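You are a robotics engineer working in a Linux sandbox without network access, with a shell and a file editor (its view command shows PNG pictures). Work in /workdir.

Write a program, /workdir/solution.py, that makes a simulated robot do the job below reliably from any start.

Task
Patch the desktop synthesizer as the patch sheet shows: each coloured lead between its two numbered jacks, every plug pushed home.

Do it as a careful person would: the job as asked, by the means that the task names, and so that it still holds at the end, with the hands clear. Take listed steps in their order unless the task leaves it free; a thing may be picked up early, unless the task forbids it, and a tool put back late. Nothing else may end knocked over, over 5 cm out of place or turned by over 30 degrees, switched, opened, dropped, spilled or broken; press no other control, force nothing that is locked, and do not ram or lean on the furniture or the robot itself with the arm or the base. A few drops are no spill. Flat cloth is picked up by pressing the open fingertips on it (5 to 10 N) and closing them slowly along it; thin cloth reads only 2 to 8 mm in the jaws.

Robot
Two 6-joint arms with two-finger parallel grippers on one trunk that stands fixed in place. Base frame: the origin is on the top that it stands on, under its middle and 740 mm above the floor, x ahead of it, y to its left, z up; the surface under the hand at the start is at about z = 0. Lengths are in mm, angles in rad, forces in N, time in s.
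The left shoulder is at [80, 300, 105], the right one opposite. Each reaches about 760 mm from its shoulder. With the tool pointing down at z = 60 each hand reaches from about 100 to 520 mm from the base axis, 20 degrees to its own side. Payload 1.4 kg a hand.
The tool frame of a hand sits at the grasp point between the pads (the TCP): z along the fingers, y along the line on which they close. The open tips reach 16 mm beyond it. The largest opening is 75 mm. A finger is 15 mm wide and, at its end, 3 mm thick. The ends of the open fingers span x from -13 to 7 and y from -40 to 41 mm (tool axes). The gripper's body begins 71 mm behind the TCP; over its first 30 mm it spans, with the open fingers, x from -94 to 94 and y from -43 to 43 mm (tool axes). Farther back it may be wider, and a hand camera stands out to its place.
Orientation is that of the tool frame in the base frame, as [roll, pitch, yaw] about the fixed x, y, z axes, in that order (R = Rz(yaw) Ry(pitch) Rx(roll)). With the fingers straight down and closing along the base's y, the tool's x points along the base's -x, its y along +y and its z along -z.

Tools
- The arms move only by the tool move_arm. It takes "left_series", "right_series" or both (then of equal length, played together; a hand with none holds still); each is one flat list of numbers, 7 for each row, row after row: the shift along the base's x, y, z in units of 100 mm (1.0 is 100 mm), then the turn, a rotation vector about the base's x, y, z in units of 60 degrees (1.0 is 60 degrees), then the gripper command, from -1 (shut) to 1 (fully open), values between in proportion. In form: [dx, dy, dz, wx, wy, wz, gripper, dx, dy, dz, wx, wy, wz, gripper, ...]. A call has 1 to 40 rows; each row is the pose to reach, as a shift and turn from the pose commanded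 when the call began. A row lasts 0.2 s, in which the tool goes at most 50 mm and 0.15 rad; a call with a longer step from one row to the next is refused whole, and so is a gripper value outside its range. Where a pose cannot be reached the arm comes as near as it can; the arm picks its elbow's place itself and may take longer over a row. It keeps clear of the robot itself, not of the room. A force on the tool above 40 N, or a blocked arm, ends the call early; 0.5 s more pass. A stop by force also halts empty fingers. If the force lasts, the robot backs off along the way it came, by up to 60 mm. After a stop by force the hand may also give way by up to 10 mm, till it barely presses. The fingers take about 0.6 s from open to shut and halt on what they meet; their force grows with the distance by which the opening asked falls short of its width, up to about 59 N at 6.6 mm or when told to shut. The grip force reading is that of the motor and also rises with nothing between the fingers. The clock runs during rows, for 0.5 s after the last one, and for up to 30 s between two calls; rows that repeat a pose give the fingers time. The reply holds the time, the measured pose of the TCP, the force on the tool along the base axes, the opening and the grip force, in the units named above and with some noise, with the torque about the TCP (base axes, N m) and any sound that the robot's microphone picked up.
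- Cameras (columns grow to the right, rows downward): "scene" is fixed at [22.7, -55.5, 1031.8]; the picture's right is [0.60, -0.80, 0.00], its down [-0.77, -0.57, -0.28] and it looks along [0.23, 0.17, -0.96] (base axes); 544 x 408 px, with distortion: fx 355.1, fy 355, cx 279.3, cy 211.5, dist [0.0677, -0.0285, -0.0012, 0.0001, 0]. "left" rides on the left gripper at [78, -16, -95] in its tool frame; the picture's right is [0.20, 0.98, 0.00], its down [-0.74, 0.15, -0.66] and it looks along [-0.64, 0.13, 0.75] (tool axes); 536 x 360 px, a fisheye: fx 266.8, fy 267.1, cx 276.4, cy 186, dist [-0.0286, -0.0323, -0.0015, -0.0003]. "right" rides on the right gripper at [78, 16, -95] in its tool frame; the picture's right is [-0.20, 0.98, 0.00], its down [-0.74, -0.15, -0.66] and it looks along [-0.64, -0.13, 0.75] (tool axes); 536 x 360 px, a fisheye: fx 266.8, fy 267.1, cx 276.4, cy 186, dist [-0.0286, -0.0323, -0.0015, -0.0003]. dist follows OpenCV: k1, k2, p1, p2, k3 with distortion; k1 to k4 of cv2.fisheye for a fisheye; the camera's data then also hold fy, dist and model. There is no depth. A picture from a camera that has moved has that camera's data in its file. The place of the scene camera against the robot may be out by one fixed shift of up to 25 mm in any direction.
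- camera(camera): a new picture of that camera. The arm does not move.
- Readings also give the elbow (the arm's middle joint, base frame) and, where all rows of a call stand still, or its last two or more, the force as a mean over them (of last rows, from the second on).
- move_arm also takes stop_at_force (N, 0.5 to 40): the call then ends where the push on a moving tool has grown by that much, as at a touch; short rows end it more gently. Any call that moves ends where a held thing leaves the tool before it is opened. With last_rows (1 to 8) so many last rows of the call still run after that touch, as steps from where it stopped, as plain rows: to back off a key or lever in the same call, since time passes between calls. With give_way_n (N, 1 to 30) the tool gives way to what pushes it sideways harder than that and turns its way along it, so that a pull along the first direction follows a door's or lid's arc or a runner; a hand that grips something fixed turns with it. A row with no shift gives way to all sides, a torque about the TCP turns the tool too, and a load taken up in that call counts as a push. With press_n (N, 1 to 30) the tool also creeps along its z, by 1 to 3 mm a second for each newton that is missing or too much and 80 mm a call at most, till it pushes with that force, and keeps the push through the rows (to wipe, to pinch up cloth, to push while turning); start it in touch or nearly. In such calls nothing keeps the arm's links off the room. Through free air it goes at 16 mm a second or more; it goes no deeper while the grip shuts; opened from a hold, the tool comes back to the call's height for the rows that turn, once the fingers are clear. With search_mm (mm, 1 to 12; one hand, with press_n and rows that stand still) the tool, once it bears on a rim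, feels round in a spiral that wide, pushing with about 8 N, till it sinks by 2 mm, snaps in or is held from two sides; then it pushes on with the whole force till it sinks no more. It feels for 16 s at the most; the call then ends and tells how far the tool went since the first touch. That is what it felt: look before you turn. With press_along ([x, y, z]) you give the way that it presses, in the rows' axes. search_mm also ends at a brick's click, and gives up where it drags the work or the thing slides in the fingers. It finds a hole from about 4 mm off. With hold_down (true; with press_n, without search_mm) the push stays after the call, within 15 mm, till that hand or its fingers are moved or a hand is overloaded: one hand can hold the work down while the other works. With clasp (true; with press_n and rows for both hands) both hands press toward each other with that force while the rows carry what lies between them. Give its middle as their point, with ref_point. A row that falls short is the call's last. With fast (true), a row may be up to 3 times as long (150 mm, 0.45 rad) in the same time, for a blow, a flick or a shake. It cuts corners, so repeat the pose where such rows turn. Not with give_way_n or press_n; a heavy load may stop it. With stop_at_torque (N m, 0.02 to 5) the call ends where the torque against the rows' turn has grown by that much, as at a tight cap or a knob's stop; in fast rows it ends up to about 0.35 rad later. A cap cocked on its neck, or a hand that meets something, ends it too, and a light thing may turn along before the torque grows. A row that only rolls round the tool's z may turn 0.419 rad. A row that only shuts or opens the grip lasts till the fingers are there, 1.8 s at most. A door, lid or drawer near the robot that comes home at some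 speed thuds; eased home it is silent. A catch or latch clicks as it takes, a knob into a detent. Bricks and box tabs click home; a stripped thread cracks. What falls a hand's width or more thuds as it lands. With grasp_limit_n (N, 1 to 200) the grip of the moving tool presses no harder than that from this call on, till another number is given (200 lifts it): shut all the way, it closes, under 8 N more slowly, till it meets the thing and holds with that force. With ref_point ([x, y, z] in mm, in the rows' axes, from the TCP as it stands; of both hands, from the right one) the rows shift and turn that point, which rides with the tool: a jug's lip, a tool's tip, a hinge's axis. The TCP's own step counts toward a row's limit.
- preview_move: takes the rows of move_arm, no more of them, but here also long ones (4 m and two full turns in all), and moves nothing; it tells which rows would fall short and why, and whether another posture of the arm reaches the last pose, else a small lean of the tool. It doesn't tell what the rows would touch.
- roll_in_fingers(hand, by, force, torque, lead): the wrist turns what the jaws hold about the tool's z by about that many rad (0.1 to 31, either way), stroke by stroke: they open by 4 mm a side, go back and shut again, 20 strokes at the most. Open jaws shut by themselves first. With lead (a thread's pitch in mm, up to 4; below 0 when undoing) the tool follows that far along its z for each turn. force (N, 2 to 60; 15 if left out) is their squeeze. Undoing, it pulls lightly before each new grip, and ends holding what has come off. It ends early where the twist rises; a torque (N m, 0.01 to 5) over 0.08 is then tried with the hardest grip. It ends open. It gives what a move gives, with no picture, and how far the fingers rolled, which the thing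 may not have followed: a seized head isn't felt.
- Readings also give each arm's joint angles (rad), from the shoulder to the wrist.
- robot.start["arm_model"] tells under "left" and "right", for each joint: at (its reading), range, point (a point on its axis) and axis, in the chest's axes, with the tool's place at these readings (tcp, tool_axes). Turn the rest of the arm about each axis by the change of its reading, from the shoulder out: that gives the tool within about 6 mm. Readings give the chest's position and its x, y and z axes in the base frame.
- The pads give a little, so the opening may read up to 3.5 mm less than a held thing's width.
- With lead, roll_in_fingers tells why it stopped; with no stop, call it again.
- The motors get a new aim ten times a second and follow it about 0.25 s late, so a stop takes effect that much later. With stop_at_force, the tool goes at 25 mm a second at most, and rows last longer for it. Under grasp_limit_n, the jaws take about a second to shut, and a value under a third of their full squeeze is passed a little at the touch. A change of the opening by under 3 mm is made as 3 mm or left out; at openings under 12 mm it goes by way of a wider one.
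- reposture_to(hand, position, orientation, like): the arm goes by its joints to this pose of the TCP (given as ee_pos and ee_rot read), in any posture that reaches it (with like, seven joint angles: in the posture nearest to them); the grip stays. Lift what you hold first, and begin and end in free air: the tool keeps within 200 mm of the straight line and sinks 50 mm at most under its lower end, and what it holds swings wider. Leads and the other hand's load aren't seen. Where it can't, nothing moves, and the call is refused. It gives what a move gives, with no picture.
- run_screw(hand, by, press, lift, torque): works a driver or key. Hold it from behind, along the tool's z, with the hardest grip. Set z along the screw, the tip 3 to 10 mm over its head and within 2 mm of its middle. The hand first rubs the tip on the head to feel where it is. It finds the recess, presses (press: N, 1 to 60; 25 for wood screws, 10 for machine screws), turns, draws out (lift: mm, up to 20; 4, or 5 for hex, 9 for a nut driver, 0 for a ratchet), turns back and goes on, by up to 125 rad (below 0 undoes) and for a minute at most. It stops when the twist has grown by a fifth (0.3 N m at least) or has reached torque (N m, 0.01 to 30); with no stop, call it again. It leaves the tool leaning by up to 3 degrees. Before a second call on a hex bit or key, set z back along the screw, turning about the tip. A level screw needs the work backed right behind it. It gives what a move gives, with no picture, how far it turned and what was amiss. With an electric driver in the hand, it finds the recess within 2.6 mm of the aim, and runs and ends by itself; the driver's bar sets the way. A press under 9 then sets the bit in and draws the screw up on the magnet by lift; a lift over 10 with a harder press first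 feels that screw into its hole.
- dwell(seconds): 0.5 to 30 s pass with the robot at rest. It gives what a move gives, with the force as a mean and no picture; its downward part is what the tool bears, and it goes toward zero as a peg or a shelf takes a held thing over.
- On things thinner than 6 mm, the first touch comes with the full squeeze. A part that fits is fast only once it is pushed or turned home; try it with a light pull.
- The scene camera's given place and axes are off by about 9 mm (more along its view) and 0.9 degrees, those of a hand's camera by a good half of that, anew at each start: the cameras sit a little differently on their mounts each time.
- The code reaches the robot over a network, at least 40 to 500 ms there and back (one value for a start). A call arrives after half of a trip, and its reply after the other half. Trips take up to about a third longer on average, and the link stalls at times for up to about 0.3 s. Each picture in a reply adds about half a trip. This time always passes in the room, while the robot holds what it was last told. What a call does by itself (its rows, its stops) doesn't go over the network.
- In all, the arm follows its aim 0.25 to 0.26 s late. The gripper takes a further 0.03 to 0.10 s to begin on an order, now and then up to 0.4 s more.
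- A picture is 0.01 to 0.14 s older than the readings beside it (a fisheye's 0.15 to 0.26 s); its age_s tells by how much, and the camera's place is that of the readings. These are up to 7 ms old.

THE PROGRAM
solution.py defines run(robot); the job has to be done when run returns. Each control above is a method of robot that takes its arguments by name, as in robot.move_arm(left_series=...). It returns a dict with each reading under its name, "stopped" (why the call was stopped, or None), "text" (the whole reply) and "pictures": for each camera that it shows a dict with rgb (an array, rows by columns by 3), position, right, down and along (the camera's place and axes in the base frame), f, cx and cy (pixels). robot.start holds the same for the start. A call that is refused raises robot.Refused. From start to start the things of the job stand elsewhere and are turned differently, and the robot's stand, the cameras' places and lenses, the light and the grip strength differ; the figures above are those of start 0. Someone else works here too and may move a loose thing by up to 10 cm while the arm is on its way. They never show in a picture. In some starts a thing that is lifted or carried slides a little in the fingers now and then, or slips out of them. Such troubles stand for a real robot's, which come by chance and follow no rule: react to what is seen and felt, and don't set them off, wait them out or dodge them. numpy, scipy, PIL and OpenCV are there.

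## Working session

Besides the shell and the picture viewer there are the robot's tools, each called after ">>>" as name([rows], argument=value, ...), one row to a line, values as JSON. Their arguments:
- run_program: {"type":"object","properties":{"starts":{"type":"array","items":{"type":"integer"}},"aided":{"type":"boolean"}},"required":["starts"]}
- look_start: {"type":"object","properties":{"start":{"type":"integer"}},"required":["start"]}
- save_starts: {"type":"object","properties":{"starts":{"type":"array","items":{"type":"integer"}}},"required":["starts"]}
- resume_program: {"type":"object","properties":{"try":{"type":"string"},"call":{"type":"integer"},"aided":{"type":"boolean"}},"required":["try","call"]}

Start 0 reads:
t: 0.0
left_ee_pos: [396.3, 295.0, 126.2]
left_ee_rot: [-3.133, -0.007, -3.141]
left_contact_force: [-0.5, -0.2, 0.0]
left_wrist_torque: [-0.03, 0.01, -0.01]
left_grip_width: 74.9
left_gripper_force: 0.0
left_joint angles: [0.009, 0.433, 0.0, 1.292, 1.424, 1.562, 0.009]
left_elbow: [191.0, 299.0, 345.0]
right_ee_pos: [397.4, -295.5, 124.1]
right_ee_rot: [3.135, -0.016, -3.142]
right_contact_force: [0.1, 0.1, -0.1]
right_wrist_torque: [-0.01, -0.01, -0.03]
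right_grip_width: 74.9
right_gripper_force: 0.0
right_joint angles: [0.009, 0.445, 0.0, 1.285, 1.428, 1.564, 0.009]
right_elbow: [194.2, -298.9, 343.1]
chest position: [0.1, 0.0, 105.2]
chest axes: [[1.0, 0.0, 0.0], [0.0, 1.0, 0.0], [0.0, 0.0, 1.0]]
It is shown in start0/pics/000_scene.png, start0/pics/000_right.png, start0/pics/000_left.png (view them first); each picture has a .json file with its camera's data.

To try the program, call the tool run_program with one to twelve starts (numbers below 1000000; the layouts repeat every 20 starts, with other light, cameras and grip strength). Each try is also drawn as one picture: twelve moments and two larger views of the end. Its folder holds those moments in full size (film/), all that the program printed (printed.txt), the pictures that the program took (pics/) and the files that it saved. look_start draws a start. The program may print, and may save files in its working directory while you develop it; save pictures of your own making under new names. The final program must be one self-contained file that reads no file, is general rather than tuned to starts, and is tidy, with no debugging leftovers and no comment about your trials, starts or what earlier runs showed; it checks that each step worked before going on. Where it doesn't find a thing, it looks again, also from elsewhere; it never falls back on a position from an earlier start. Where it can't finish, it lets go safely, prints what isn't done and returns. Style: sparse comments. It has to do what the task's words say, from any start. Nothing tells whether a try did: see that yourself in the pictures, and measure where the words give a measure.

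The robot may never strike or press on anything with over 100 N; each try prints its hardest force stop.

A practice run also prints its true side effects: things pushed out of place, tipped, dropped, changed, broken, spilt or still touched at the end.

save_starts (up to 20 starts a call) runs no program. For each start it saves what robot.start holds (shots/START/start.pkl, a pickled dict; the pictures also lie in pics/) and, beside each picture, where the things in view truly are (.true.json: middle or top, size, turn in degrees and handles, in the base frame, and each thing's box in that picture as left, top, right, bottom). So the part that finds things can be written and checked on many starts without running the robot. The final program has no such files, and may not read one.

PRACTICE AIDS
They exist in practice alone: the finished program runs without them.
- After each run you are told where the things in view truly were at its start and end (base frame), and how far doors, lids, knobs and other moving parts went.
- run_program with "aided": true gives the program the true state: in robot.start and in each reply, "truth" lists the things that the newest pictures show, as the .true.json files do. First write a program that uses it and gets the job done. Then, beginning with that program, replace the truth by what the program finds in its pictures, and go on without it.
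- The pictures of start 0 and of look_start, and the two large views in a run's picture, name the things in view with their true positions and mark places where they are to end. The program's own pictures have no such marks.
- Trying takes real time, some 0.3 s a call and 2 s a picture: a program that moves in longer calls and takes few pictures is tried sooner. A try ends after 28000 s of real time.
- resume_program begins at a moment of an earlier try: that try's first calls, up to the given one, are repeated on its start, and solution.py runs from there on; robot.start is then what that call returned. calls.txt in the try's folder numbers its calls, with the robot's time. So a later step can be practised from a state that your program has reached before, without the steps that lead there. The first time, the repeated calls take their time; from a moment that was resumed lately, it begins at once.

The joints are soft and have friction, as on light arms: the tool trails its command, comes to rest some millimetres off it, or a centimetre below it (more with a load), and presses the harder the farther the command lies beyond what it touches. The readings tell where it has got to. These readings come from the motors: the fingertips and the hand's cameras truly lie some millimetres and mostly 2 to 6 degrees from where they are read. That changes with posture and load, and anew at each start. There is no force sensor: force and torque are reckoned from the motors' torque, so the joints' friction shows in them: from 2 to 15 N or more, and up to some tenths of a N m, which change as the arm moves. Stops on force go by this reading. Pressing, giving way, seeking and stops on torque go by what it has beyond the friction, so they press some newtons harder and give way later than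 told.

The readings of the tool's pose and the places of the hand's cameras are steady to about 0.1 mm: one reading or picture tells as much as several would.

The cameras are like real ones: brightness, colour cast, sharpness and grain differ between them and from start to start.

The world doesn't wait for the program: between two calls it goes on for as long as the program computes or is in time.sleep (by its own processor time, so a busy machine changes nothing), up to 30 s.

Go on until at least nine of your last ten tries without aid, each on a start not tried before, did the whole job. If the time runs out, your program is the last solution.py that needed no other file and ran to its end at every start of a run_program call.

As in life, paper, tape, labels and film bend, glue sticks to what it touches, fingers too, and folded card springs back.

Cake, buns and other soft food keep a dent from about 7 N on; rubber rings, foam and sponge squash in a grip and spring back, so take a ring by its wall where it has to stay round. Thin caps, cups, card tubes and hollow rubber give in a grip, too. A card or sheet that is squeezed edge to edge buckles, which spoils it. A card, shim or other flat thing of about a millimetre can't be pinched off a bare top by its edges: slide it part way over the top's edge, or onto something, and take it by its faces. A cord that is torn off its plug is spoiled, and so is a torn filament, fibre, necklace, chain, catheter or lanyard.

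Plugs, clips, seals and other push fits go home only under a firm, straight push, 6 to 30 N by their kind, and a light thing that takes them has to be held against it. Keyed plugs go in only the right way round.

```bash
cd /workdir; ls -laR . | head -50; cat start0/pics/*.json; nproc; free -g; python3 -c "import sys,cv2,scipy,numpy;print(sys.version,cv2.__version__,scipy.__version__,numpy.__version__)"; pip list 2>/dev/null
```

```text
.:
total 16
drwxr-xr-x  4 agent agent 4096 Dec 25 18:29 .
drwxr-xr-x 22 root  root  4096 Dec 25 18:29 ..
drwxr-xr-x  2 agent agent 4096 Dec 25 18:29 pics
drwxr-xr-x  3 agent agent 4096 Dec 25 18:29 start0

./pics:
total 8
drwxr-xr-x 2 agent agent 4096 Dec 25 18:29 .
drwxr-xr-x 4 agent agent 4096 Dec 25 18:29 ..

./start0:
total 12
drwxr-xr-x 3 agent agent 4096 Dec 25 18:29 .
drwxr-xr-x 4 agent agent 4096 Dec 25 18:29 ..
drwxr-xr-x 2 agent agent 4096 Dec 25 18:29 pics

./start0/pics:
total 892
drwxr-xr-x 2 agent agent   4096 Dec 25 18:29 .
drwxr-xr-x 3 agent agent   4096 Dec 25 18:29 ..
-rw-r--r-- 1 agent agent    275 Jan  1  1970 000_left.json
-rw-r--r-- 1 agent agent 286393 Jan  1  1970 000_left.png
-rw-r--r-- 1 agent agent    275 Jan  1  1970 000_right.json
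-rw-r--r-- 1 agent agent 246788 Jan  1  1970 000_right.png
-rw-r--r-- 1 agent agent    274 Jan  1  1970 000_scene.json
-rw-r--r-- 1 agent agent 356317 Jan  1  1970 000_scene.png
{"position": [318.9, 281.2, 223.5], "right": [-0.2014, 0.9795, -0.0067], "down": [0.7439, 0.1574, 0.6496], "along": [0.6373, 0.1259, -0.7603], "f": 266.8, "cx": 276.4, "cy": 186.0, "fy": 267.1, "dist": [-0.0286, -0.0323, -0.0015, -0.0003], "model": "fisheye", "age_s": 0.228}{"position": [320.1, -280.0, 222.3], "right": [0.2036, 0.979, 0.0041], "down": [0.7492, -0.1585, 0.6431], "along": [0.6303, -0.1278, -0.7658], "f": 266.8, "cx": 276.4, "cy": 186.0, "fy": 267.1, "dist": [-0.0286, -0.0323, -0.0015, -0.0003], "model": "fisheye", "age_s": 0.231}{"position": [22.7, -55.5, 1031.8], "right": [0.5972, -0.8021, 0.0], "down": [-0.7697, -0.5731, -0.2814], "along": [0.2257, 0.1681, -0.9596], "f": 355.1, "cx": 279.3, "cy": 211.5, "fy": 355.0, "dist": [0.0677, -0.0285, -0.0012, 0.0001, 0], "model": "radial", "age_s": 0.074}2
               total        used        free      shared  buff/cache   available
Mem:               3           0           3           0           0           3
Swap:              0           0           0
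3.13.15 (main, Aug  5 2026, 12:25:43) [GCC 15.3.0] 4.12.0 1.16.1 2.3.5
```

View /workdir/start0/pics/000_scene.png

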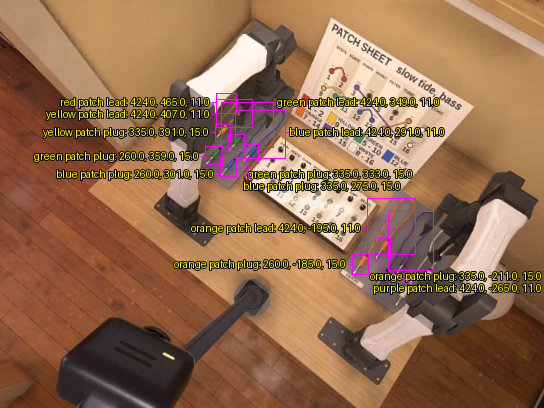

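View /workdir/start0/pics/000_right.png

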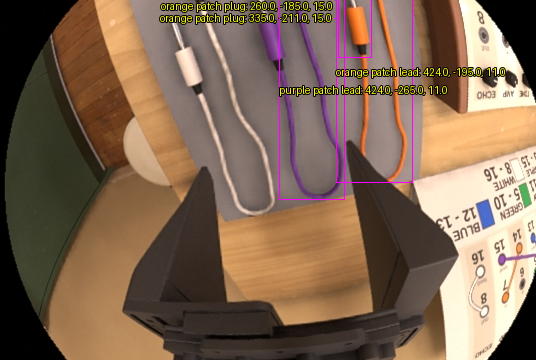

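View /workdir/start0/pics/000_left.png

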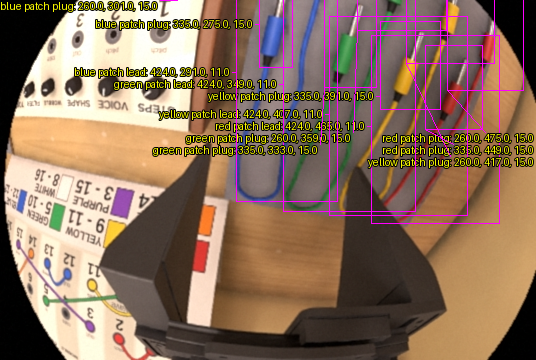

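>>> save_starts(starts=[0,1,2,3,4,5,6,7,8,9,10,11,12,13,14,15,16,17,18,19])

```text
shots/0: start.pkl, pics/000_scene.true.json, pics/000_right.true.json, pics/000_left.true.json
shots/1: start.pkl, pics/000_scene.true.json, pics/000_right.true.json, pics/000_left.true.json
shots/2: start.pkl, pics/000_scene.true.json, pics/000_right.true.json, pics/000_left.true.json
shots/3: start.pkl, pics/000_scene.true.json, pics/000_right.true.json, pics/000_left.true.json
shots/4: start.pkl, pics/000_scene.true.json, pics/000_right.true.json, pics/000_left.true.json
shots/5: start.pkl, pics/000_scene.true.json, pics/000_right.true.json, pics/000_left.true.json
shots/6: start.pkl, pics/000_scene.true.json, pics/000_right.true.json, pics/000_left.true.json
shots/7: start.pkl, pics/000_scene.true.json, pics/000_right.true.json, pics/000_left.true.json
shots/8: start.pkl, pics/000_scene.true.json, pics/000_right.true.json, pics/000_left.true.json
shots/9: start.pkl, pics/000_scene.true.json, pics/000_right.true.json, pics/000_left.true.json
shots/10: start.pkl, pics/000_scene.true.json, pics/000_right.true.json, pics/000_left.true.json
shots/11: start.pkl, pics/000_scene.true.json, pics/000_right.true.json, pics/000_left.true.json
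shots/12: start.pkl, pics/000_scene.true.json, pics/000_right.true.json, pics/000_left.true.json
shots/13: start.pkl, pics/000_scene.true.json, pics/000_right.true.json, pics/000_left.true.json
shots/14: start.pkl, pics/000_scene.true.json, pics/000_right.true.json, pics/000_left.true.json
shots/15: start.pkl, pics/000_scene.true.json, pics/000_right.true.json, pics/000_left.true.json
shots/16: start.pkl, pics/000_scene.true.json, pics/000_right.true.json, pics/000_left.true.json
shots/17: start.pkl, pics/000_scene.true.json, pics/000_right.true.json, pics/000_left.true.json
shots/18: start.pkl, pics/000_scene.true.json, pics/000_right.true.json, pics/000_left.true.json
shots/19: start.pkl, pics/000_scene.true.json, pics/000_right.true.json, pics/000_left.true.json
```

```bash
cd /workdir; ls -R shots/0; cat shots/0/pics/*scene.true.json; echo;  cat shots/0/pics/*left.true.json; python3 -c "
import pickle
s=pickle.load(open('shots/0/start.pkl','rb'))
for k,v in s.items():
    if k=='pictures':
        for c,p in v.items(): print(c,{a:(b if a!='rgb' else b.shape) for a,b in p.items()})
    else: print(k,v)
"
```

```text
shots/0:
pics
start.pkl

shots/0/pics:
000_left.json
000_left.png
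000_left.true.json
000_right.json
000_right.png
000_right.true.json
000_scene.json
000_scene.png
000_scene.true.json
{"time_s": 0.0, "things": [{"name": "red patch lead", "centre": [424.0, 465.0, 11.0], "corners": [[294.0, 475.0, 15.0], [512.0, 446.0, 10.0], [512.0, 472.0, 10.0], [294.0, 475.0, 15.0]], "top_z": 15.0, "box": [216, 93, 236, 113]}, {"name": "red patch plug", "centre": [260.0, 475.0, 15.0], "size": [14.0, 14.0, 72.0], "yaw": 90.0, "tilt": 90, "foot_top_z": [8.0, 22.0]}, {"name": "red patch plug", "centre": [335.0, 449.0, 15.0], "size": [14.0, 14.0, 72.0], "yaw": 90.0, "tilt": 90, "foot_top_z": [8.0, 22.0]}, {"name": "yellow patch lead", "centre": [424.0, 407.0, 11.0], "corners": [[294.0, 417.0, 15.0], [294.0, 417.0, 15.0], [509.0, 390.0, 10.0], [508.0, 417.0, 10.0]], "top_z": 15.0, "box": [216, 99, 252, 127]}, {"name": "yellow patch plug", "centre": [260.0, 417.0, 15.0], "size": [14.0, 14.0, 72.0], "yaw": 90.0, "tilt": 90, "foot_top_z": [8.0, 22.0]}, {"name": "yellow patch plug", "centre": [335.0, 391.0, 15.0], "size": [14.0, 14.0, 72.0], "yaw": 90.0, "tilt": 90, "foot_top_z": [8.0, 22.0], "box": [215, 124, 230, 141]}, {"name": "green patch lead", "centre": [424.0, 349.0, 11.0], "corners": [[294.0, 359.0, 15.0], [513.0, 329.0, 10.0], [512.0, 356.0, 10.0], [294.0, 359.0, 15.0]], "top_z": 15.0, "box": [221, 102, 273, 147]}, {"name": "green patch plug", "centre": [260.0, 359.0, 15.0], "size": [14.0, 14.0, 72.0], "yaw": 90.0, "tilt": 90, "foot_top_z": [8.0, 22.0], "box": [205, 146, 222, 164]}, {"name": "green patch plug", "centre": [335.0, 333.0, 15.0], "size": [14.0, 14.0, 72.0], "yaw": 90.0, "tilt": 90, "foot_top_z": [8.0, 22.0], "box": [228, 134, 244, 151]}, {"name": "blue patch lead", "centre": [424.0, 291.0, 11.0], "corners": [[294.0, 301.0, 15.0], [294.0,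 301.0, 15.0], [508.0, 275.0, 10.0], [507.0, 308.0, 10.0]], "top_z": 15.0, "box": [235, 110, 285, 158]}, {"name": "blue patch plug", "centre": [260.0, 301.0, 15.0], "size": [14.0, 14.0, 72.0], "yaw": 90.0, "tilt": 90, "foot_top_z": [8.0, 22.0], "box": [220, 157, 236, 176]}, {"name": "blue patch plug", "centre": [335.0, 275.0, 15.0], "size": [14.0, 14.0, 72.0], "yaw": 90.0, "tilt": 90, "foot_top_z": [8.0, 22.0], "box": [243, 144, 258, 163]}, {"name": "orange patch lead", "centre": [424.0, -195.0, 11.0], "corners": [[294.0, -185.0, 15.0], [294.0, -185.0, 15.0], [509.0, -212.0, 10.0], [508.0, -185.0, 10.0]], "top_z": 15.0, "box": [367, 198, 415, 254]}, {"name": "orange patch plug", "centre": [260.0, -185.0, 15.0], "size": [14.0, 14.0, 72.0], "yaw": 90.0, "tilt": 90, "foot_top_z": [8.0, 22.0], "box": [352, 254, 368, 274]}, {"name": "orange patch plug", "centre": [335.0, -211.0, 15.0], "size": [14.0, 14.0, 72.0], "yaw": 90.0, "tilt": 90, "foot_top_z": [8.0, 22.0], "box": [375, 238, 390, 259]}, {"name": "purple patch lead", "centre": [424.0, -265.0, 11.0], "corners": [[294.0, -255.0, 15.0], [294.0, -255.0, 15.0], [509.0, -282.0, 10.0], [508.0, -255.0, 10.0]], "top_z": 15.0, "box": [388, 211, 433, 270]}]}
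{"time_s": 0.0, "things": [{"name": "red patch lead", "centre": [424.0, 465.0, 11.0], "corners": [[294.0, 475.0, 15.0], [512.0, 446.0, 10.0], [512.0, 472.0, 10.0], [294.0, 475.0, 15.0]], "top_z": 15.0, "box": [371, 35, 499, 223]}, {"name": "red patch plug", "centre": [260.0, 475.0, 15.0], "size": [14.0, 14.0, 72.0], "yaw": 90.0, "tilt": 90, "foot_top_z": [8.0, 22.0], "box": [447, -12, 523, 90]}, {"name": "red patch plug", "centre": [335.0, 449.0, 15.0], "size": [14.0, 14.0, 72.0], "yaw": 90.0, "tilt": 90, "foot_top_z": [8.0, 22.0], "box": [425, 45, 482, 129]}, {"name": "yellow patch lead", "centre": [424.0, 407.0, 11.0], "corners": [[294.0, 417.0, 15.0], [294.0, 417.0, 15.0], [509.0, 390.0, 10.0], [508.0, 417.0, 10.0]], "top_z": 15.0, "box": [329, 16, 467, 215]}, {"name": "yellow patch plug", "centre": [260.0, 417.0, 15.0], "size": [14.0, 14.0, 72.0], "yaw": 90.0, "tilt": 90, "foot_top_z": [8.0, 22.0], "box": [406, -39, 494, 63]}, {"name": "yellow patch plug", "centre": [335.0, 391.0, 15.0], "size": [14.0, 14.0, 72.0], "yaw": 90.0, "tilt": 90, "foot_top_z": [8.0, 22.0], "box": [380, 21, 440, 109]}, {"name": "green patch lead", "centre": [424.0, 349.0, 11.0], "corners": [[294.0, 359.0, 15.0], [513.0, 329.0, 10.0], [512.0, 356.0, 10.0], [294.0, 359.0, 15.0]], "top_z": 15.0, "box": [283, -1, 415, 211]}, {"name": "green patch plug", "centre": [260.0, 359.0, 15.0], "size": [14.0, 14.0, 72.0], "yaw": 90.0, "tilt": 90, "foot_top_z": [8.0, 22.0], "box": [357, -63, 446, 30]}, {"name": "green patch plug", "centre": [335.0, 333.0, 15.0], "size": [14.0, 14.0, 72.0], "yaw": 90.0, "tilt": 90, "foot_top_z": [8.0, 22.0], "box": [324, -2, 376, 87]}, {"name": "blue patch lead", "centre": [424.0, 291.0, 11.0], "corners": [[294.0, 301.0, 15.0], [294.0, 301.0, 15.0], [508.0, 275.0, 10.0], [507.0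, 308.0, 10.0]], "top_z": 15.0, "box": [236, -14, 337, 201]}, {"name": "blue patch plug", "centre": [260.0, 301.0, 15.0], "size": [14.0, 14.0, 72.0], "yaw": 90.0, "tilt": 90, "foot_top_z": [8.0, 22.0], "box": [304, -80, 369, -4]}, {"name": "blue patch plug", "centre": [335.0, 275.0, 15.0], "size": [14.0, 14.0, 72.0], "yaw": 90.0, "tilt": 90, "foot_top_z": [8.0, 22.0], "box": [259, -17, 292, 67]}, {"name": "orange patch lead", "centre": [424.0, -195.0, 11.0], "corners": [[294.0, -185.0, 15.0], [294.0, -185.0, 15.0], [509.0, -212.0, 10.0], [508.0, -185.0, 10.0]], "top_z": 15.0}, {"name": "orange patch plug", "centre": [260.0, -185.0, 15.0], "size": [14.0, 14.0, 72.0], "yaw": 90.0, "tilt": 90, "foot_top_z": [8.0, 22.0]}, {"name": "orange patch plug", "centre": [335.0, -211.0, 15.0], "size": [14.0, 14.0, 72.0], "yaw": 90.0, "tilt": 90, "foot_top_z": [8.0, 22.0]}, {"name": "purple patch lead", "centre": [424.0, -265.0, 11.0], "corners": [[294.0, -255.0, 15.0], [294.0, -255.0, 15.0], [509.0, -282.0, 10.0], [508.0, -255.0, 10.0]], "top_z": 15.0}]}stopped None
text t: 0.0
left_ee_pos: [396.3, 295.0, 126.2]
left_ee_rot: [-3.133, -0.007, -3.141]
left_contact_force: [-0.5, -0.2, 0.0]
left_wrist_torque: [-0.03, 0.01, -0.01]
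left_grip_width: 74.9
left_gripper_force: 0.0
left_joint angles: [0.009, 0.433, 0.0, 1.292, 1.424, 1.562, 0.009]
left_elbow: [191.0, 299.0, 345.0]
right_ee_pos: [397.4, -295.5, 124.1]
right_ee_rot: [3.135, -0.016, -3.142]
right_contact_force: [0.1, 0.1, -0.1]
right_wrist_torque: [-0.01, -0.01, -0.03]
right_grip_width: 74.9
right_gripper_force: 0.0
right_joint angles: [0.009, 0.445, 0.0, 1.285, 1.428, 1.564, 0.009]
right_elbow: [194.2, -298.9, 343.1]
chest position: [0.1, 0.0, 105.2]
chest axes: [[1.0, 0.0, 0.0], [0.0, 1.0, 0.0], [0.0, 0.0, 1.0]]
t 0.0
left_ee_pos [396.3, 295.0, 126.2]
left_ee_rot [-3.133, -0.007, -3.141]
left_contact_force [-0.5, -0.2, 0.0]
left_wrist_torque [-0.03, 0.01, -0.01]
left_grip_width 74.9
left_gripper_force 0.0
left_joint angles [0.009, 0.433, 0.0, 1.292, 1.424, 1.562, 0.009]
left_elbow [191.0, 299.0, 345.0]
right_ee_pos [397.4, -295.5, 124.1]
right_ee_rot [3.135, -0.016, -3.142]
right_contact_force [0.1, 0.1, -0.1]
right_wrist_torque [-0.01, -0.01, -0.03]
right_grip_width 74.9
right_gripper_force 0.0
right_joint angles [0.009, 0.445, 0.0, 1.285, 1.428, 1.564, 0.009]
right_elbow [194.2, -298.9, 343.1]
chest position [0.1, 0.0, 105.2]
chest axes [[1.0, 0.0, 0.0], [0.0, 1.0, 0.0], [0.0, 0.0, 1.0]]
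scene {'position': array([  22.7,  -55.5, 1031.8]), 'right': array([ 0.5972, -0.8021,  0.    ]), 'down': array([-0.7697, -0.5731, -0.2814]), 'along': array([ 0.2257,  0.1681, -0.9596]), 'f': 355.1, 'cx': 279.3, 'cy': 211.5, 'fy': 355.0, 'dist': array([ 0.0677, -0.0285, -0.0012,  0.0001,  0.    ]), 'model': 'radial', 'age_s': 0.074, 'rgb': (408, 544, 3)}
right {'position': array([ 320.1, -280. ,  222.3]), 'right': array([0.2036, 0.979 , 0.0041]), 'down': array([ 0.7492, -0.1585,  0.6431]), 'along': array([ 0.6303, -0.1278, -0.7658]), 'f': 266.8, 'cx': 276.4, 'cy': 186.0, 'fy': 267.1, 'dist': array([-0.0286, -0.0323, -0.0015, -0.0003]), 'model': 'fisheye', 'age_s': 0.231, 'rgb': (360, 536, 3)}
left {'position': array([318.9, 281.2, 223.5]), 'right': array([-0.2014,  0.9795, -0.0067]), 'down': array([0.7439, 0.1574, 0.6496]), 'along': array([ 0.6373,  0.1259, -0.7603]), 'f': 266.8, 'cx': 276.4, 'cy': 186.0, 'fy': 267.1, 'dist': array([-0.0286, -0.0323, -0.0015, -0.0003]), 'model': 'fisheye', 'age_s': 0.228, 'rgb': (360, 536, 3)}
arm_model {'left': {'at': [0.00942, 0.43354, 0.0, 1.29119, 1.42419, 1.56207, 0.00873], 'range': [[-2.58309, 3.01942], [-1.53589, 2.05949], [0.0, 0.0], [0.03491, 3.05433], [-1.53589, 1.53589], [0.03491, 3.10669], [-2.05949, 2.05949]], 'point': [[60.0, 300.0, -40.9], [80.0, 299.8, 0.0], [80.0, 299.8, 0.0], [190.9, 298.7, 239.6], [442.2, 296.4, 261.4], [481.1, 296.0, 187.1], [441.4, 296.1, 152.1]], 'axis': [[0.0, 0.0, -1.0], [0.0095, 1.0, 0.0], [0.0, 0.0, 0.0], [0.0095, 1.0, 0.0], [0.0095, 1.0, 0.0], [0.9999, -0.0095, -0.0073], [0.0074, 0.0087, 0.9999]], 'slides': [False, False, False, False, False, False, False], 'tcp': [396.4, 295.0, 21.4], 'tool_axes': [[-1.0, 0.0007, 0.0074], [0.0007, 1.0, -0.0087], [-0.0074, -0.0087, -0.9999]]}, 'right': {'at': [0.00855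, 0.44541, 0.0, 1.28439, 1.42768, 1.56364, 0.00838], 'range': [[-2.58309, 3.01942], [-1.53589, 2.05949], [0.0, 0.0], [0.03491, 3.05433], [-1.53589, 1.53589], [0.03491, 3.10669], [-2.05949, 2.05949]], 'point': [[60.0, -300.0, -40.9], [80.0, -299.8, 0.0], [80.0, -299.8, 0.0], [193.7, -298.8, 238.3], [445.1, -296.6, 258.7], [483.4, -296.3, 184.1], [443.4, -296.4, 149.4]], 'axis': [[0.0, 0.0, 1.0], [-0.0086, 1.0, 0.0], [0.0, 0.0, 0.0], [-0.0086, 1.0, 0.0], [-0.0086, 1.0, 0.0], [-0.9998, -0.0086, 0.016], [-0.0161, 0.007, -0.9998]], 'slides': [False, False, False, False, False, False, False], 'tcp': [397.3, -295.5, 19.2], 'tool_axes': [[-0.9999, -0.0003, 0.0161], [-0.0002, 1.0, 0.007], [-0.0161, 0.007, -0.9998]]}}
```

```bash
cd /workdir; mkdir -p v; python3 -c "
import pickle,cv2,numpy as np
for g in range(5):
    ims=[]
    for i in range(4*g,4*g+4):
        s=pickle.load(open(f'shots/{i}/start.pkl','rb'))
        ims.append(cv2.resize(s['pictures']['scene']['rgb'][:,:,::-1],None,fx=1.6,fy=1.6,interpolation=cv2.INTER_CUBIC))
    H=max(i.shape[0] for i in ims);W=max(i.shape[1] for i in ims)
    ims=[cv2.copyMakeBorder(i,0,H-i.shape[0],0,W-i.shape[1],0) for i in ims]
    cv2.imwrite(f'v/sc{g}.png',np.vstack([np.hstack(ims[:2]),np.hstack(ims[2:])]))
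"
```

```text
(no output)
```

View /workdir/v/sc0.png

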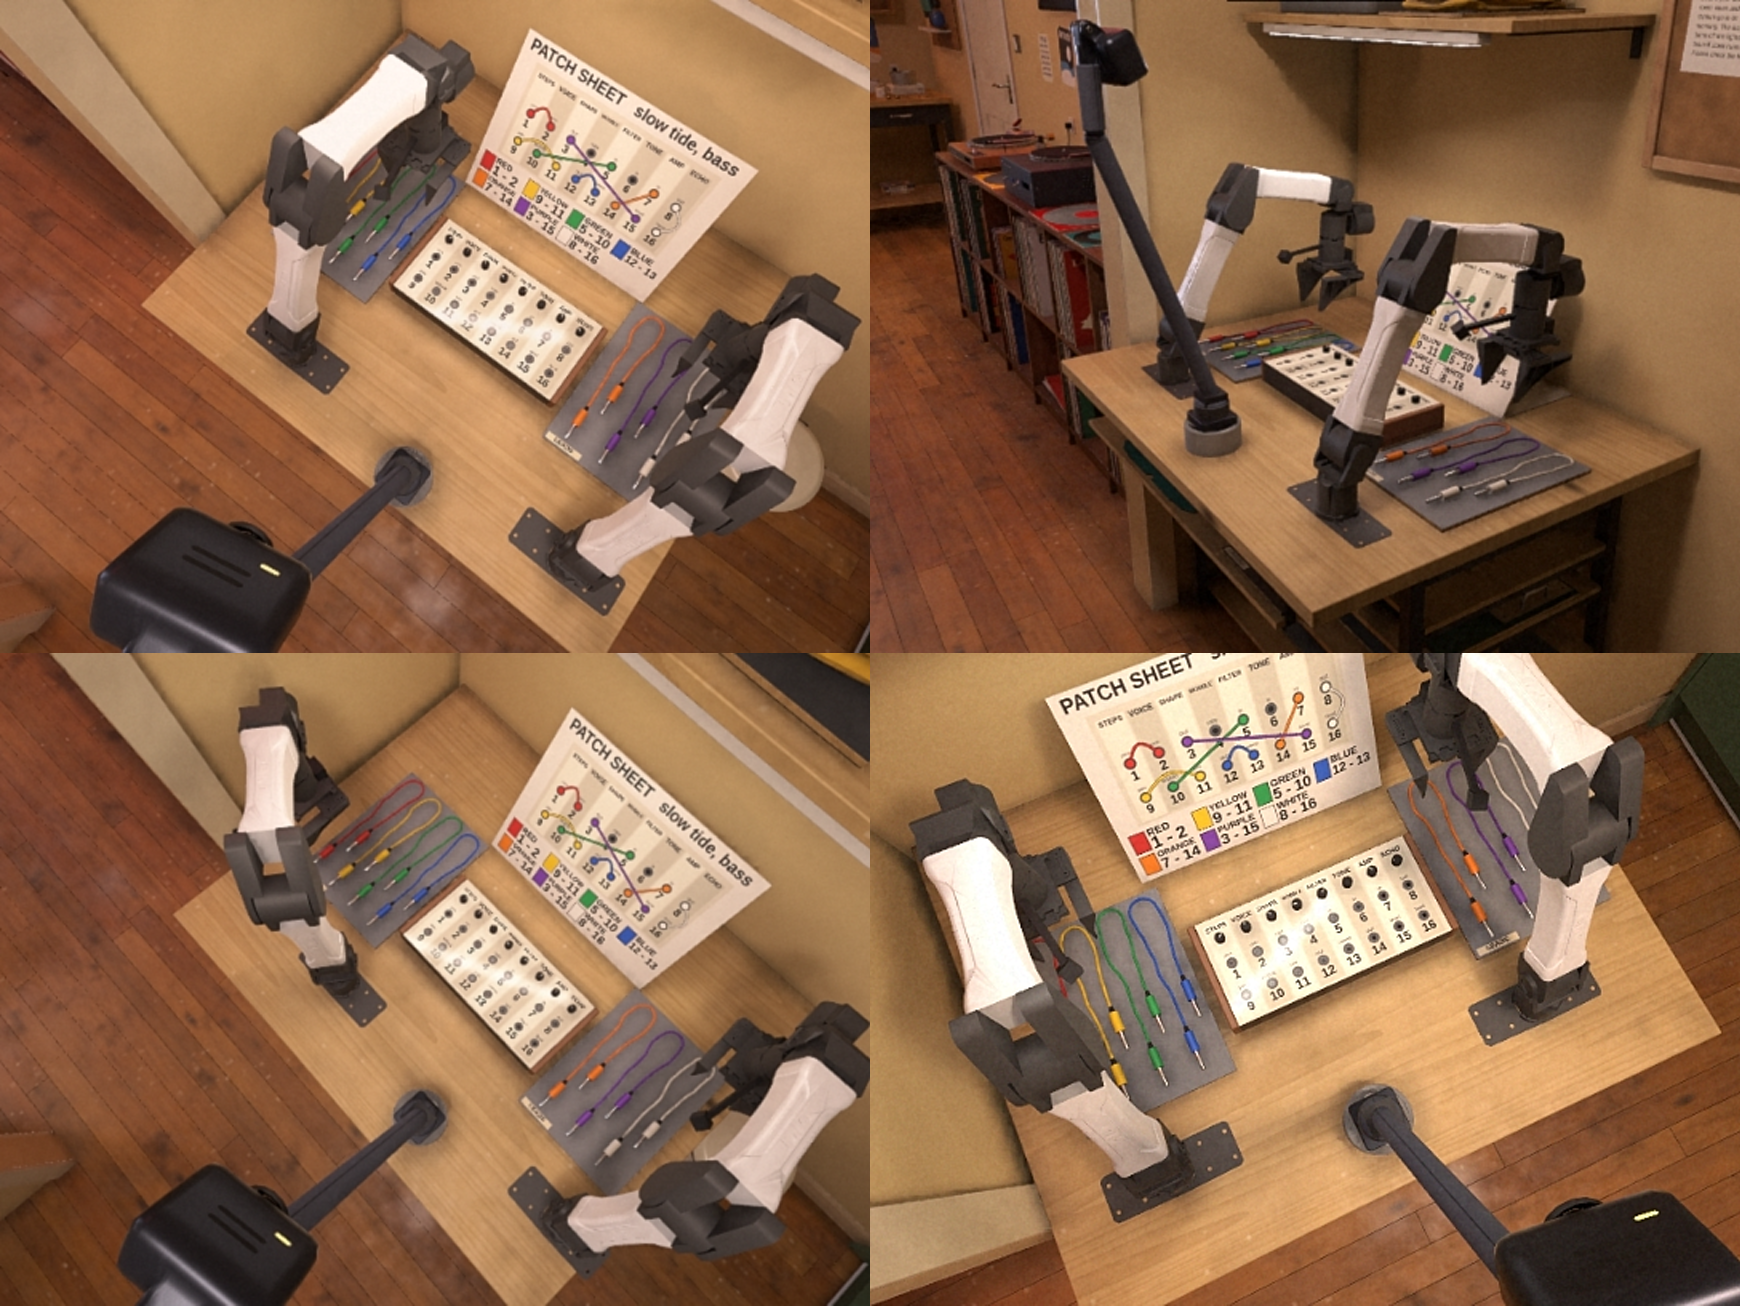

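View /workdir/v/sc1.png

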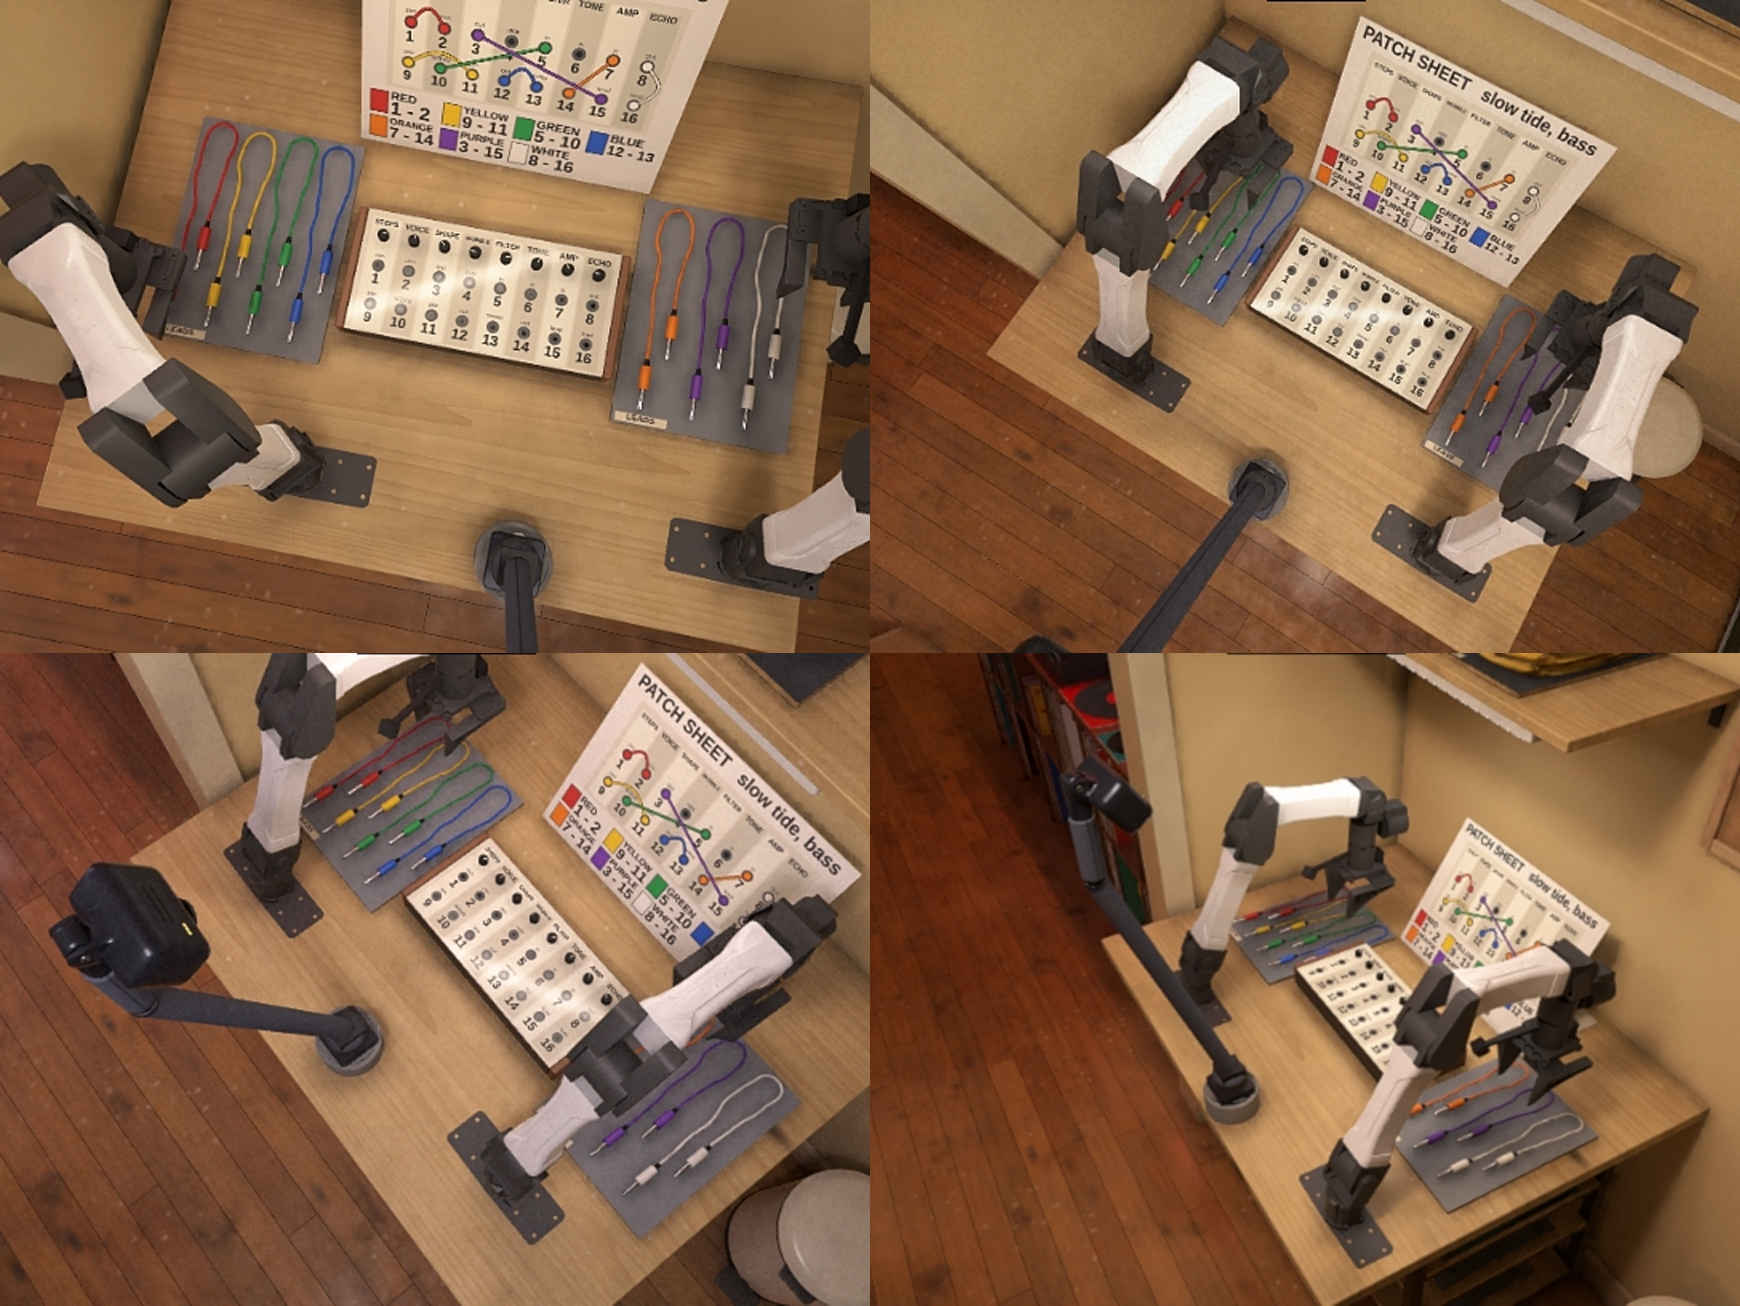

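```bash
cd /workdir; python3 -c "
import pickle,json,glob,numpy as np
names=set()
for i in range(20):
    s=pickle.load(open(f'shots/{i}/start.pkl','rb'))
    T={}
    for f in glob.glob(f'shots/{i}/pics/*.true.json'):
        for t in json.load(open(f))['things']:
            T[(t['name'],tuple(t['centre']))]=t; names.add(t['name'])
    print(i,s['left_ee_pos'],s['chest position'],s['pictures']['scene']['position'],s['pictures']['scene']['rgb'].shape,s['pictures']['left']['rgb'].shape,s['pictures']['left']['f'],s['pictures']['left']['model'],s['pictures']['left']['cx'],s['pictures']['left']['dist'])
    print('    ',[(k[0].split()[0],k[1],t['yaw']) for k,t in T.items() if 'plug' in k[0] and k[0].split()[0] in ('blue','orange')])
print(names)
"
```

```text
0 [396.3, 295.0, 126.2] [0.1, 0.0, 105.2] [  22.7  -55.5 1031.8] (408, 544, 3) (360, 536, 3) 266.8 fisheye 276.4 [-0.0286 -0.0323 -0.0015 -0.0003]
     [('blue', (260.0, 301.0, 15.0), 90.0), ('blue', (335.0, 275.0, 15.0), 90.0), ('orange', (260.0, -185.0, 15.0), 90.0), ('orange', (335.0, -211.0, 15.0), 90.0)]
1 [397.4, 295.8, 111.7] [-0.1, 0.1, 105.0] [ -604.9 -1272.8   757.5] (408, 544, 3) (360, 536, 3) 266.8 fisheye 276.4 [-0.0286 -0.0323 -0.0015 -0.0003]
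     [('blue', (210.0, 251.0, 15.0), 90.0), ('blue', (285.0, 225.0, 15.0), 90.0), ('orange', (210.0, -235.0, 15.0), 90.0), ('orange', (285.0, -261.0, 15.0), 90.0)]
2 [189.9, 531.0, 125.4] [-0.1, 0.1, 105.0] [  54.2  -25.  1049.8] (408, 544, 3) (360, 536, 3) 266.8 fisheye 276.4 [-0.0286 -0.0323 -0.0015 -0.0003]
     [('blue', (205.0, 350.0, 15.0), 91.0), ('blue', (281.0, 325.0, 15.0), 91.0), ('orange', (210.0, -135.0, 15.0), 90.0), ('orange', (285.0, -161.0, 15.0), 90.0)]
3 [396.6, 295.5, 121.4] [-0.2, 0.0, 105.1] [   6.7   93.7 1035.8] (408, 544, 3) (360, 536, 3) 266.8 fisheye 276.4 [-0.0286 -0.0323 -0.0015 -0.0003]
     [('blue', (210.0, 201.0, 15.0), 90.0), ('blue', (285.0, 175.0, 15.0), 90.0), ('orange', (210.0, -285.0, 15.0), 90.0), ('orange', (285.0, -311.0, 15.0), 90.0)]
4 [200.7, 523.2, 122.1] [-0.1, -0.2, 105.0] [ 112.3  104.2 1058.7] (408, 544, 3) (360, 536, 3) 266.8 fisheye 276.4 [-0.0286 -0.0323 -0.0015 -0.0003]
     [('blue', (260.0, 351.0, 15.0), 90.0), ('blue', (335.0, 325.0, 15.0), 90.0), ('orange', (260.0, -135.0, 15.0), 90.0), ('orange', (335.0, -161.0, 15.0), 90.0)]
5 [397.0, 295.3, 111.6] [-0.0, -0.1, 105.0] [  83.3  -37.6 1052.5] (408, 544, 3) (360, 536, 3) 266.8 fisheye 276.4 [-0.0286 -0.0323 -0.0015 -0.0003]
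     [('blue', (260.0, 251.0, 15.0), 90.0), ('blue', (335.0, 225.0, 15.0), 90.0), ('orange', (260.0, -235.0, 15.0), 90.0), ('orange', (335.0, -261.0, 15.0), 90.0)]
6 [393.7, 295.9, 122.2] [-0.0, -0.0, 104.9] [ -83.  -362.4 1340.7] (408, 544, 3) (360, 536, 3) 266.8 fisheye 276.4 [-0.0286 -0.0323 -0.0015 -0.0003]
     [('blue', (210.0, 201.0, 15.0), 90.0), ('blue', (285.0, 175.0, 15.0), 90.0), ('orange', (210.0, -285.0, 15.0), 90.0), ('orange', (285.0, -311.0, 15.0), 90.0)]
7 [397.5, 295.1, 121.1] [0.2, 0.2, 104.9] [ -369.6 -1006.5  1245.4] (408, 544, 3) (360, 536, 3) 266.8 fisheye 276.4 [-0.0286 -0.0323 -0.0015 -0.0003]
     [('blue', (260.0, 301.0, 15.0), 90.0), ('blue', (335.0, 275.0, 15.0), 90.0), ('orange', (260.0, -185.0, 15.0), 90.0), ('orange', (335.0, -211.0, 15.0), 90.0)]
8 [397.0, 295.5, 121.0] [0.0, -0.0, 105.0] [  19.3   23.7 1048.9] (408, 544, 3) (360, 536, 3) 266.8 fisheye 276.4 [-0.0286 -0.0323 -0.0015 -0.0003]
     [('blue', (210.0, 251.0, 15.0), 90.0), ('blue', (285.0, 225.0, 15.0), 90.0), ('orange', (210.0, -235.0, 15.0), 90.0), ('orange', (285.0, -261.0, 15.0), 90.0)]
9 [397.5, 295.6, 118.5] [0.1, -0.1, 105.0] [ -81.8  -36.  1020.7] (408, 544, 3) (360, 536, 3) 266.8 fisheye 276.4 [-0.0286 -0.0323 -0.0015 -0.0003]
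     [('blue', (210.0, 251.0, 15.0), 90.0), ('blue', (285.0, 225.0, 15.0), 90.0), ('orange', (210.0, -235.0, 15.0), 90.0), ('orange', (285.0, -261.0, 15.0), 90.0)]
10 [392.5, 295.7, 122.6] [0.1, 0.0, 105.1] [ -28.2   43.1 1034.3] (408, 544, 3) (360, 536, 3) 266.8 fisheye 276.4 [-0.0286 -0.0323 -0.0015 -0.0003]
     [('blue', (210.0, 151.0, 15.0), 90.0), ('blue', (285.0, 125.0, 15.0), 90.0), ('orange', (210.0, -335.0, 15.0), 90.0), ('orange', (285.0, -361.0, 15.0), 90.0)]
11 [398.3, 295.7, 120.5] [0.0, -0.0, 105.0] [  24.1  -61.8 1051.4] (408, 544, 3) (360, 536, 3) 266.8 fisheye 276.4 [-0.0286 -0.0323 -0.0015 -0.0003]
     [('blue', (210.0, 201.0, 15.0), 90.0), ('blue', (285.0, 175.0, 15.0), 90.0), ('orange', (210.0, -285.0, 15.0), 90.0), ('orange', (285.0, -311.0, 15.0), 90.0)]
12 [396.7, 295.4, 121.5] [0.1, 0.2, 105.1] [-102.  -282.  1342.2] (408, 544, 3) (360, 536, 3) 266.8 fisheye 276.4 [-0.0286 -0.0323 -0.0015 -0.0003]
     [('blue', (260.0, 201.0, 15.0), 90.0), ('blue', (335.0, 175.0, 15.0), 90.0), ('orange', (260.0, -285.0, 15.0), 90.0), ('orange', (335.0, -311.0, 15.0), 90.0)]
13 [196.0, 527.1, 121.1] [0.2, 0.0, 105.0] [  15.4  -13.4 1054.5] (408, 544, 3) (360, 536, 3) 266.8 fisheye 276.4 [-0.0286 -0.0323 -0.0015 -0.0003]
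     [('blue', (210.0, 351.0, 15.0), 90.0), ('blue', (285.0, 325.0, 15.0), 90.0), ('orange', (206.0, -162.0, 15.0), 91.0), ('orange', (281.0, -187.0, 15.0), 91.0)]
14 [396.8, 295.3, 121.2] [-0.2, 0.0, 105.1] [ -98.9    9.4 1015.8] (408, 544, 3) (360, 536, 3) 266.8 fisheye 276.4 [-0.0286 -0.0323 -0.0015 -0.0003]
     [('blue', (197.0, 251.0, 15.0), 89.0), ('blue', (272.0, 225.0, 15.0), 89.0), ('orange', (210.0, -235.0, 15.0), 90.0), ('orange', (285.0, -261.0, 15.0), 90.0)]
15 [397.0, 295.6, 121.5] [0.0, -0.1, 104.9] [ -40.9    9.4 1035.9] (408, 544, 3) (360, 536, 3) 266.8 fisheye 276.4 [-0.0286 -0.0323 -0.0015 -0.0003]
     [('blue', (210.0, 251.0, 15.0), 90.0), ('blue', (285.0, 225.0, 15.0), 90.0), ('orange', (210.0, -235.0, 15.0), 90.0), ('orange', (285.0, -261.0, 15.0), 90.0)]
16 [396.6, 295.3, 130.4] [-0.1, 0.2, 104.9] [   6.8  -51.1 1049.4] (408, 544, 3) (360, 536, 3) 266.8 fisheye 276.4 [-0.0286 -0.0323 -0.0015 -0.0003]
     [('blue', (210.0, 201.0, 15.0), 90.0), ('blue', (285.0, 175.0, 15.0), 90.0), ('orange', (210.0, -285.0, 15.0), 90.0), ('orange', (285.0, -311.0, 15.0), 90.0)]
17 [396.5, 295.5, 115.2] [-0.1, 0.1, 105.0] [  -6.4 -163.2 1024.2] (408, 544, 3) (360, 536, 3) 266.8 fisheye 276.4 [-0.0286 -0.0323 -0.0015 -0.0003]
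     [('blue', (210.0, 251.0, 15.0), 90.0), ('blue', (285.0, 225.0, 15.0), 90.0), ('orange', (210.0, -235.0, 15.0), 90.0), ('orange', (285.0, -261.0, 15.0), 90.0)]
18 [395.8, 295.9, 120.9] [0.0, -0.1, 105.0] [-135.7  339.2 1326.6] (408, 544, 3) (360, 536, 3) 266.8 fisheye 276.4 [-0.0286 -0.0323 -0.0015 -0.0003]
     [('blue', (210.0, 251.0, 15.0), 90.0), ('blue', (285.0, 225.0, 15.0), 90.0), ('orange', (210.0, -235.0, 15.0), 90.0), ('orange', (285.0, -261.0, 15.0), 90.0)]
19 [397.2, 295.4, 123.8] [0.2, -0.0, 105.1] [ -93.2  -23.2 1013.9] (408, 544, 3) (360, 536, 3) 266.8 fisheye 276.4 [-0.0286 -0.0323 -0.0015 -0.0003]
     [('blue', (210.0, 251.0, 15.0), 90.0), ('blue', (285.0, 225.0, 15.0), 90.0), ('orange', (210.0, -235.0, 15.0), 90.0), ('orange', (285.0, -261.0, 15.0), 90.0)]
{'red patch plug', 'green patch plug', 'yellow patch plug', 'yellow patch lead', 'purple patch lead', 'orange patch plug', 'orange patch lead', 'blue patch lead', 'blue patch plug', 'green patch lead', 'red patch lead'}
```

```bash
cd /workdir; python3 -c "
import pickle,cv2,numpy as np
ims=[]
for i in range(8,20):
    s=pickle.load(open(f'shots/{i}/start.pkl','rb'))
    ims.append(s['pictures']['scene']['rgb'][:,:,::-1])
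cv2.imwrite(f'v/sc.png',np.vstack([np.hstack(ims[k:k+3]) for k in range(0,12,3)]))
ims=[]
for i in [0,2,3,10,12,14]:
    s=pickle.load(open(f'shots/{i}/start.pkl','rb'))
    ims.append(np.vstack([s['pictures'][c]['rgb'][::-1,::-1,::-1] for c in ('left','right')]))
cv2.imwrite(f'v/h.png',np.vstack([np.hstack(ims[k:k+3]) for k in range(0,6,3)]))
"
```

```text
(no output)
```

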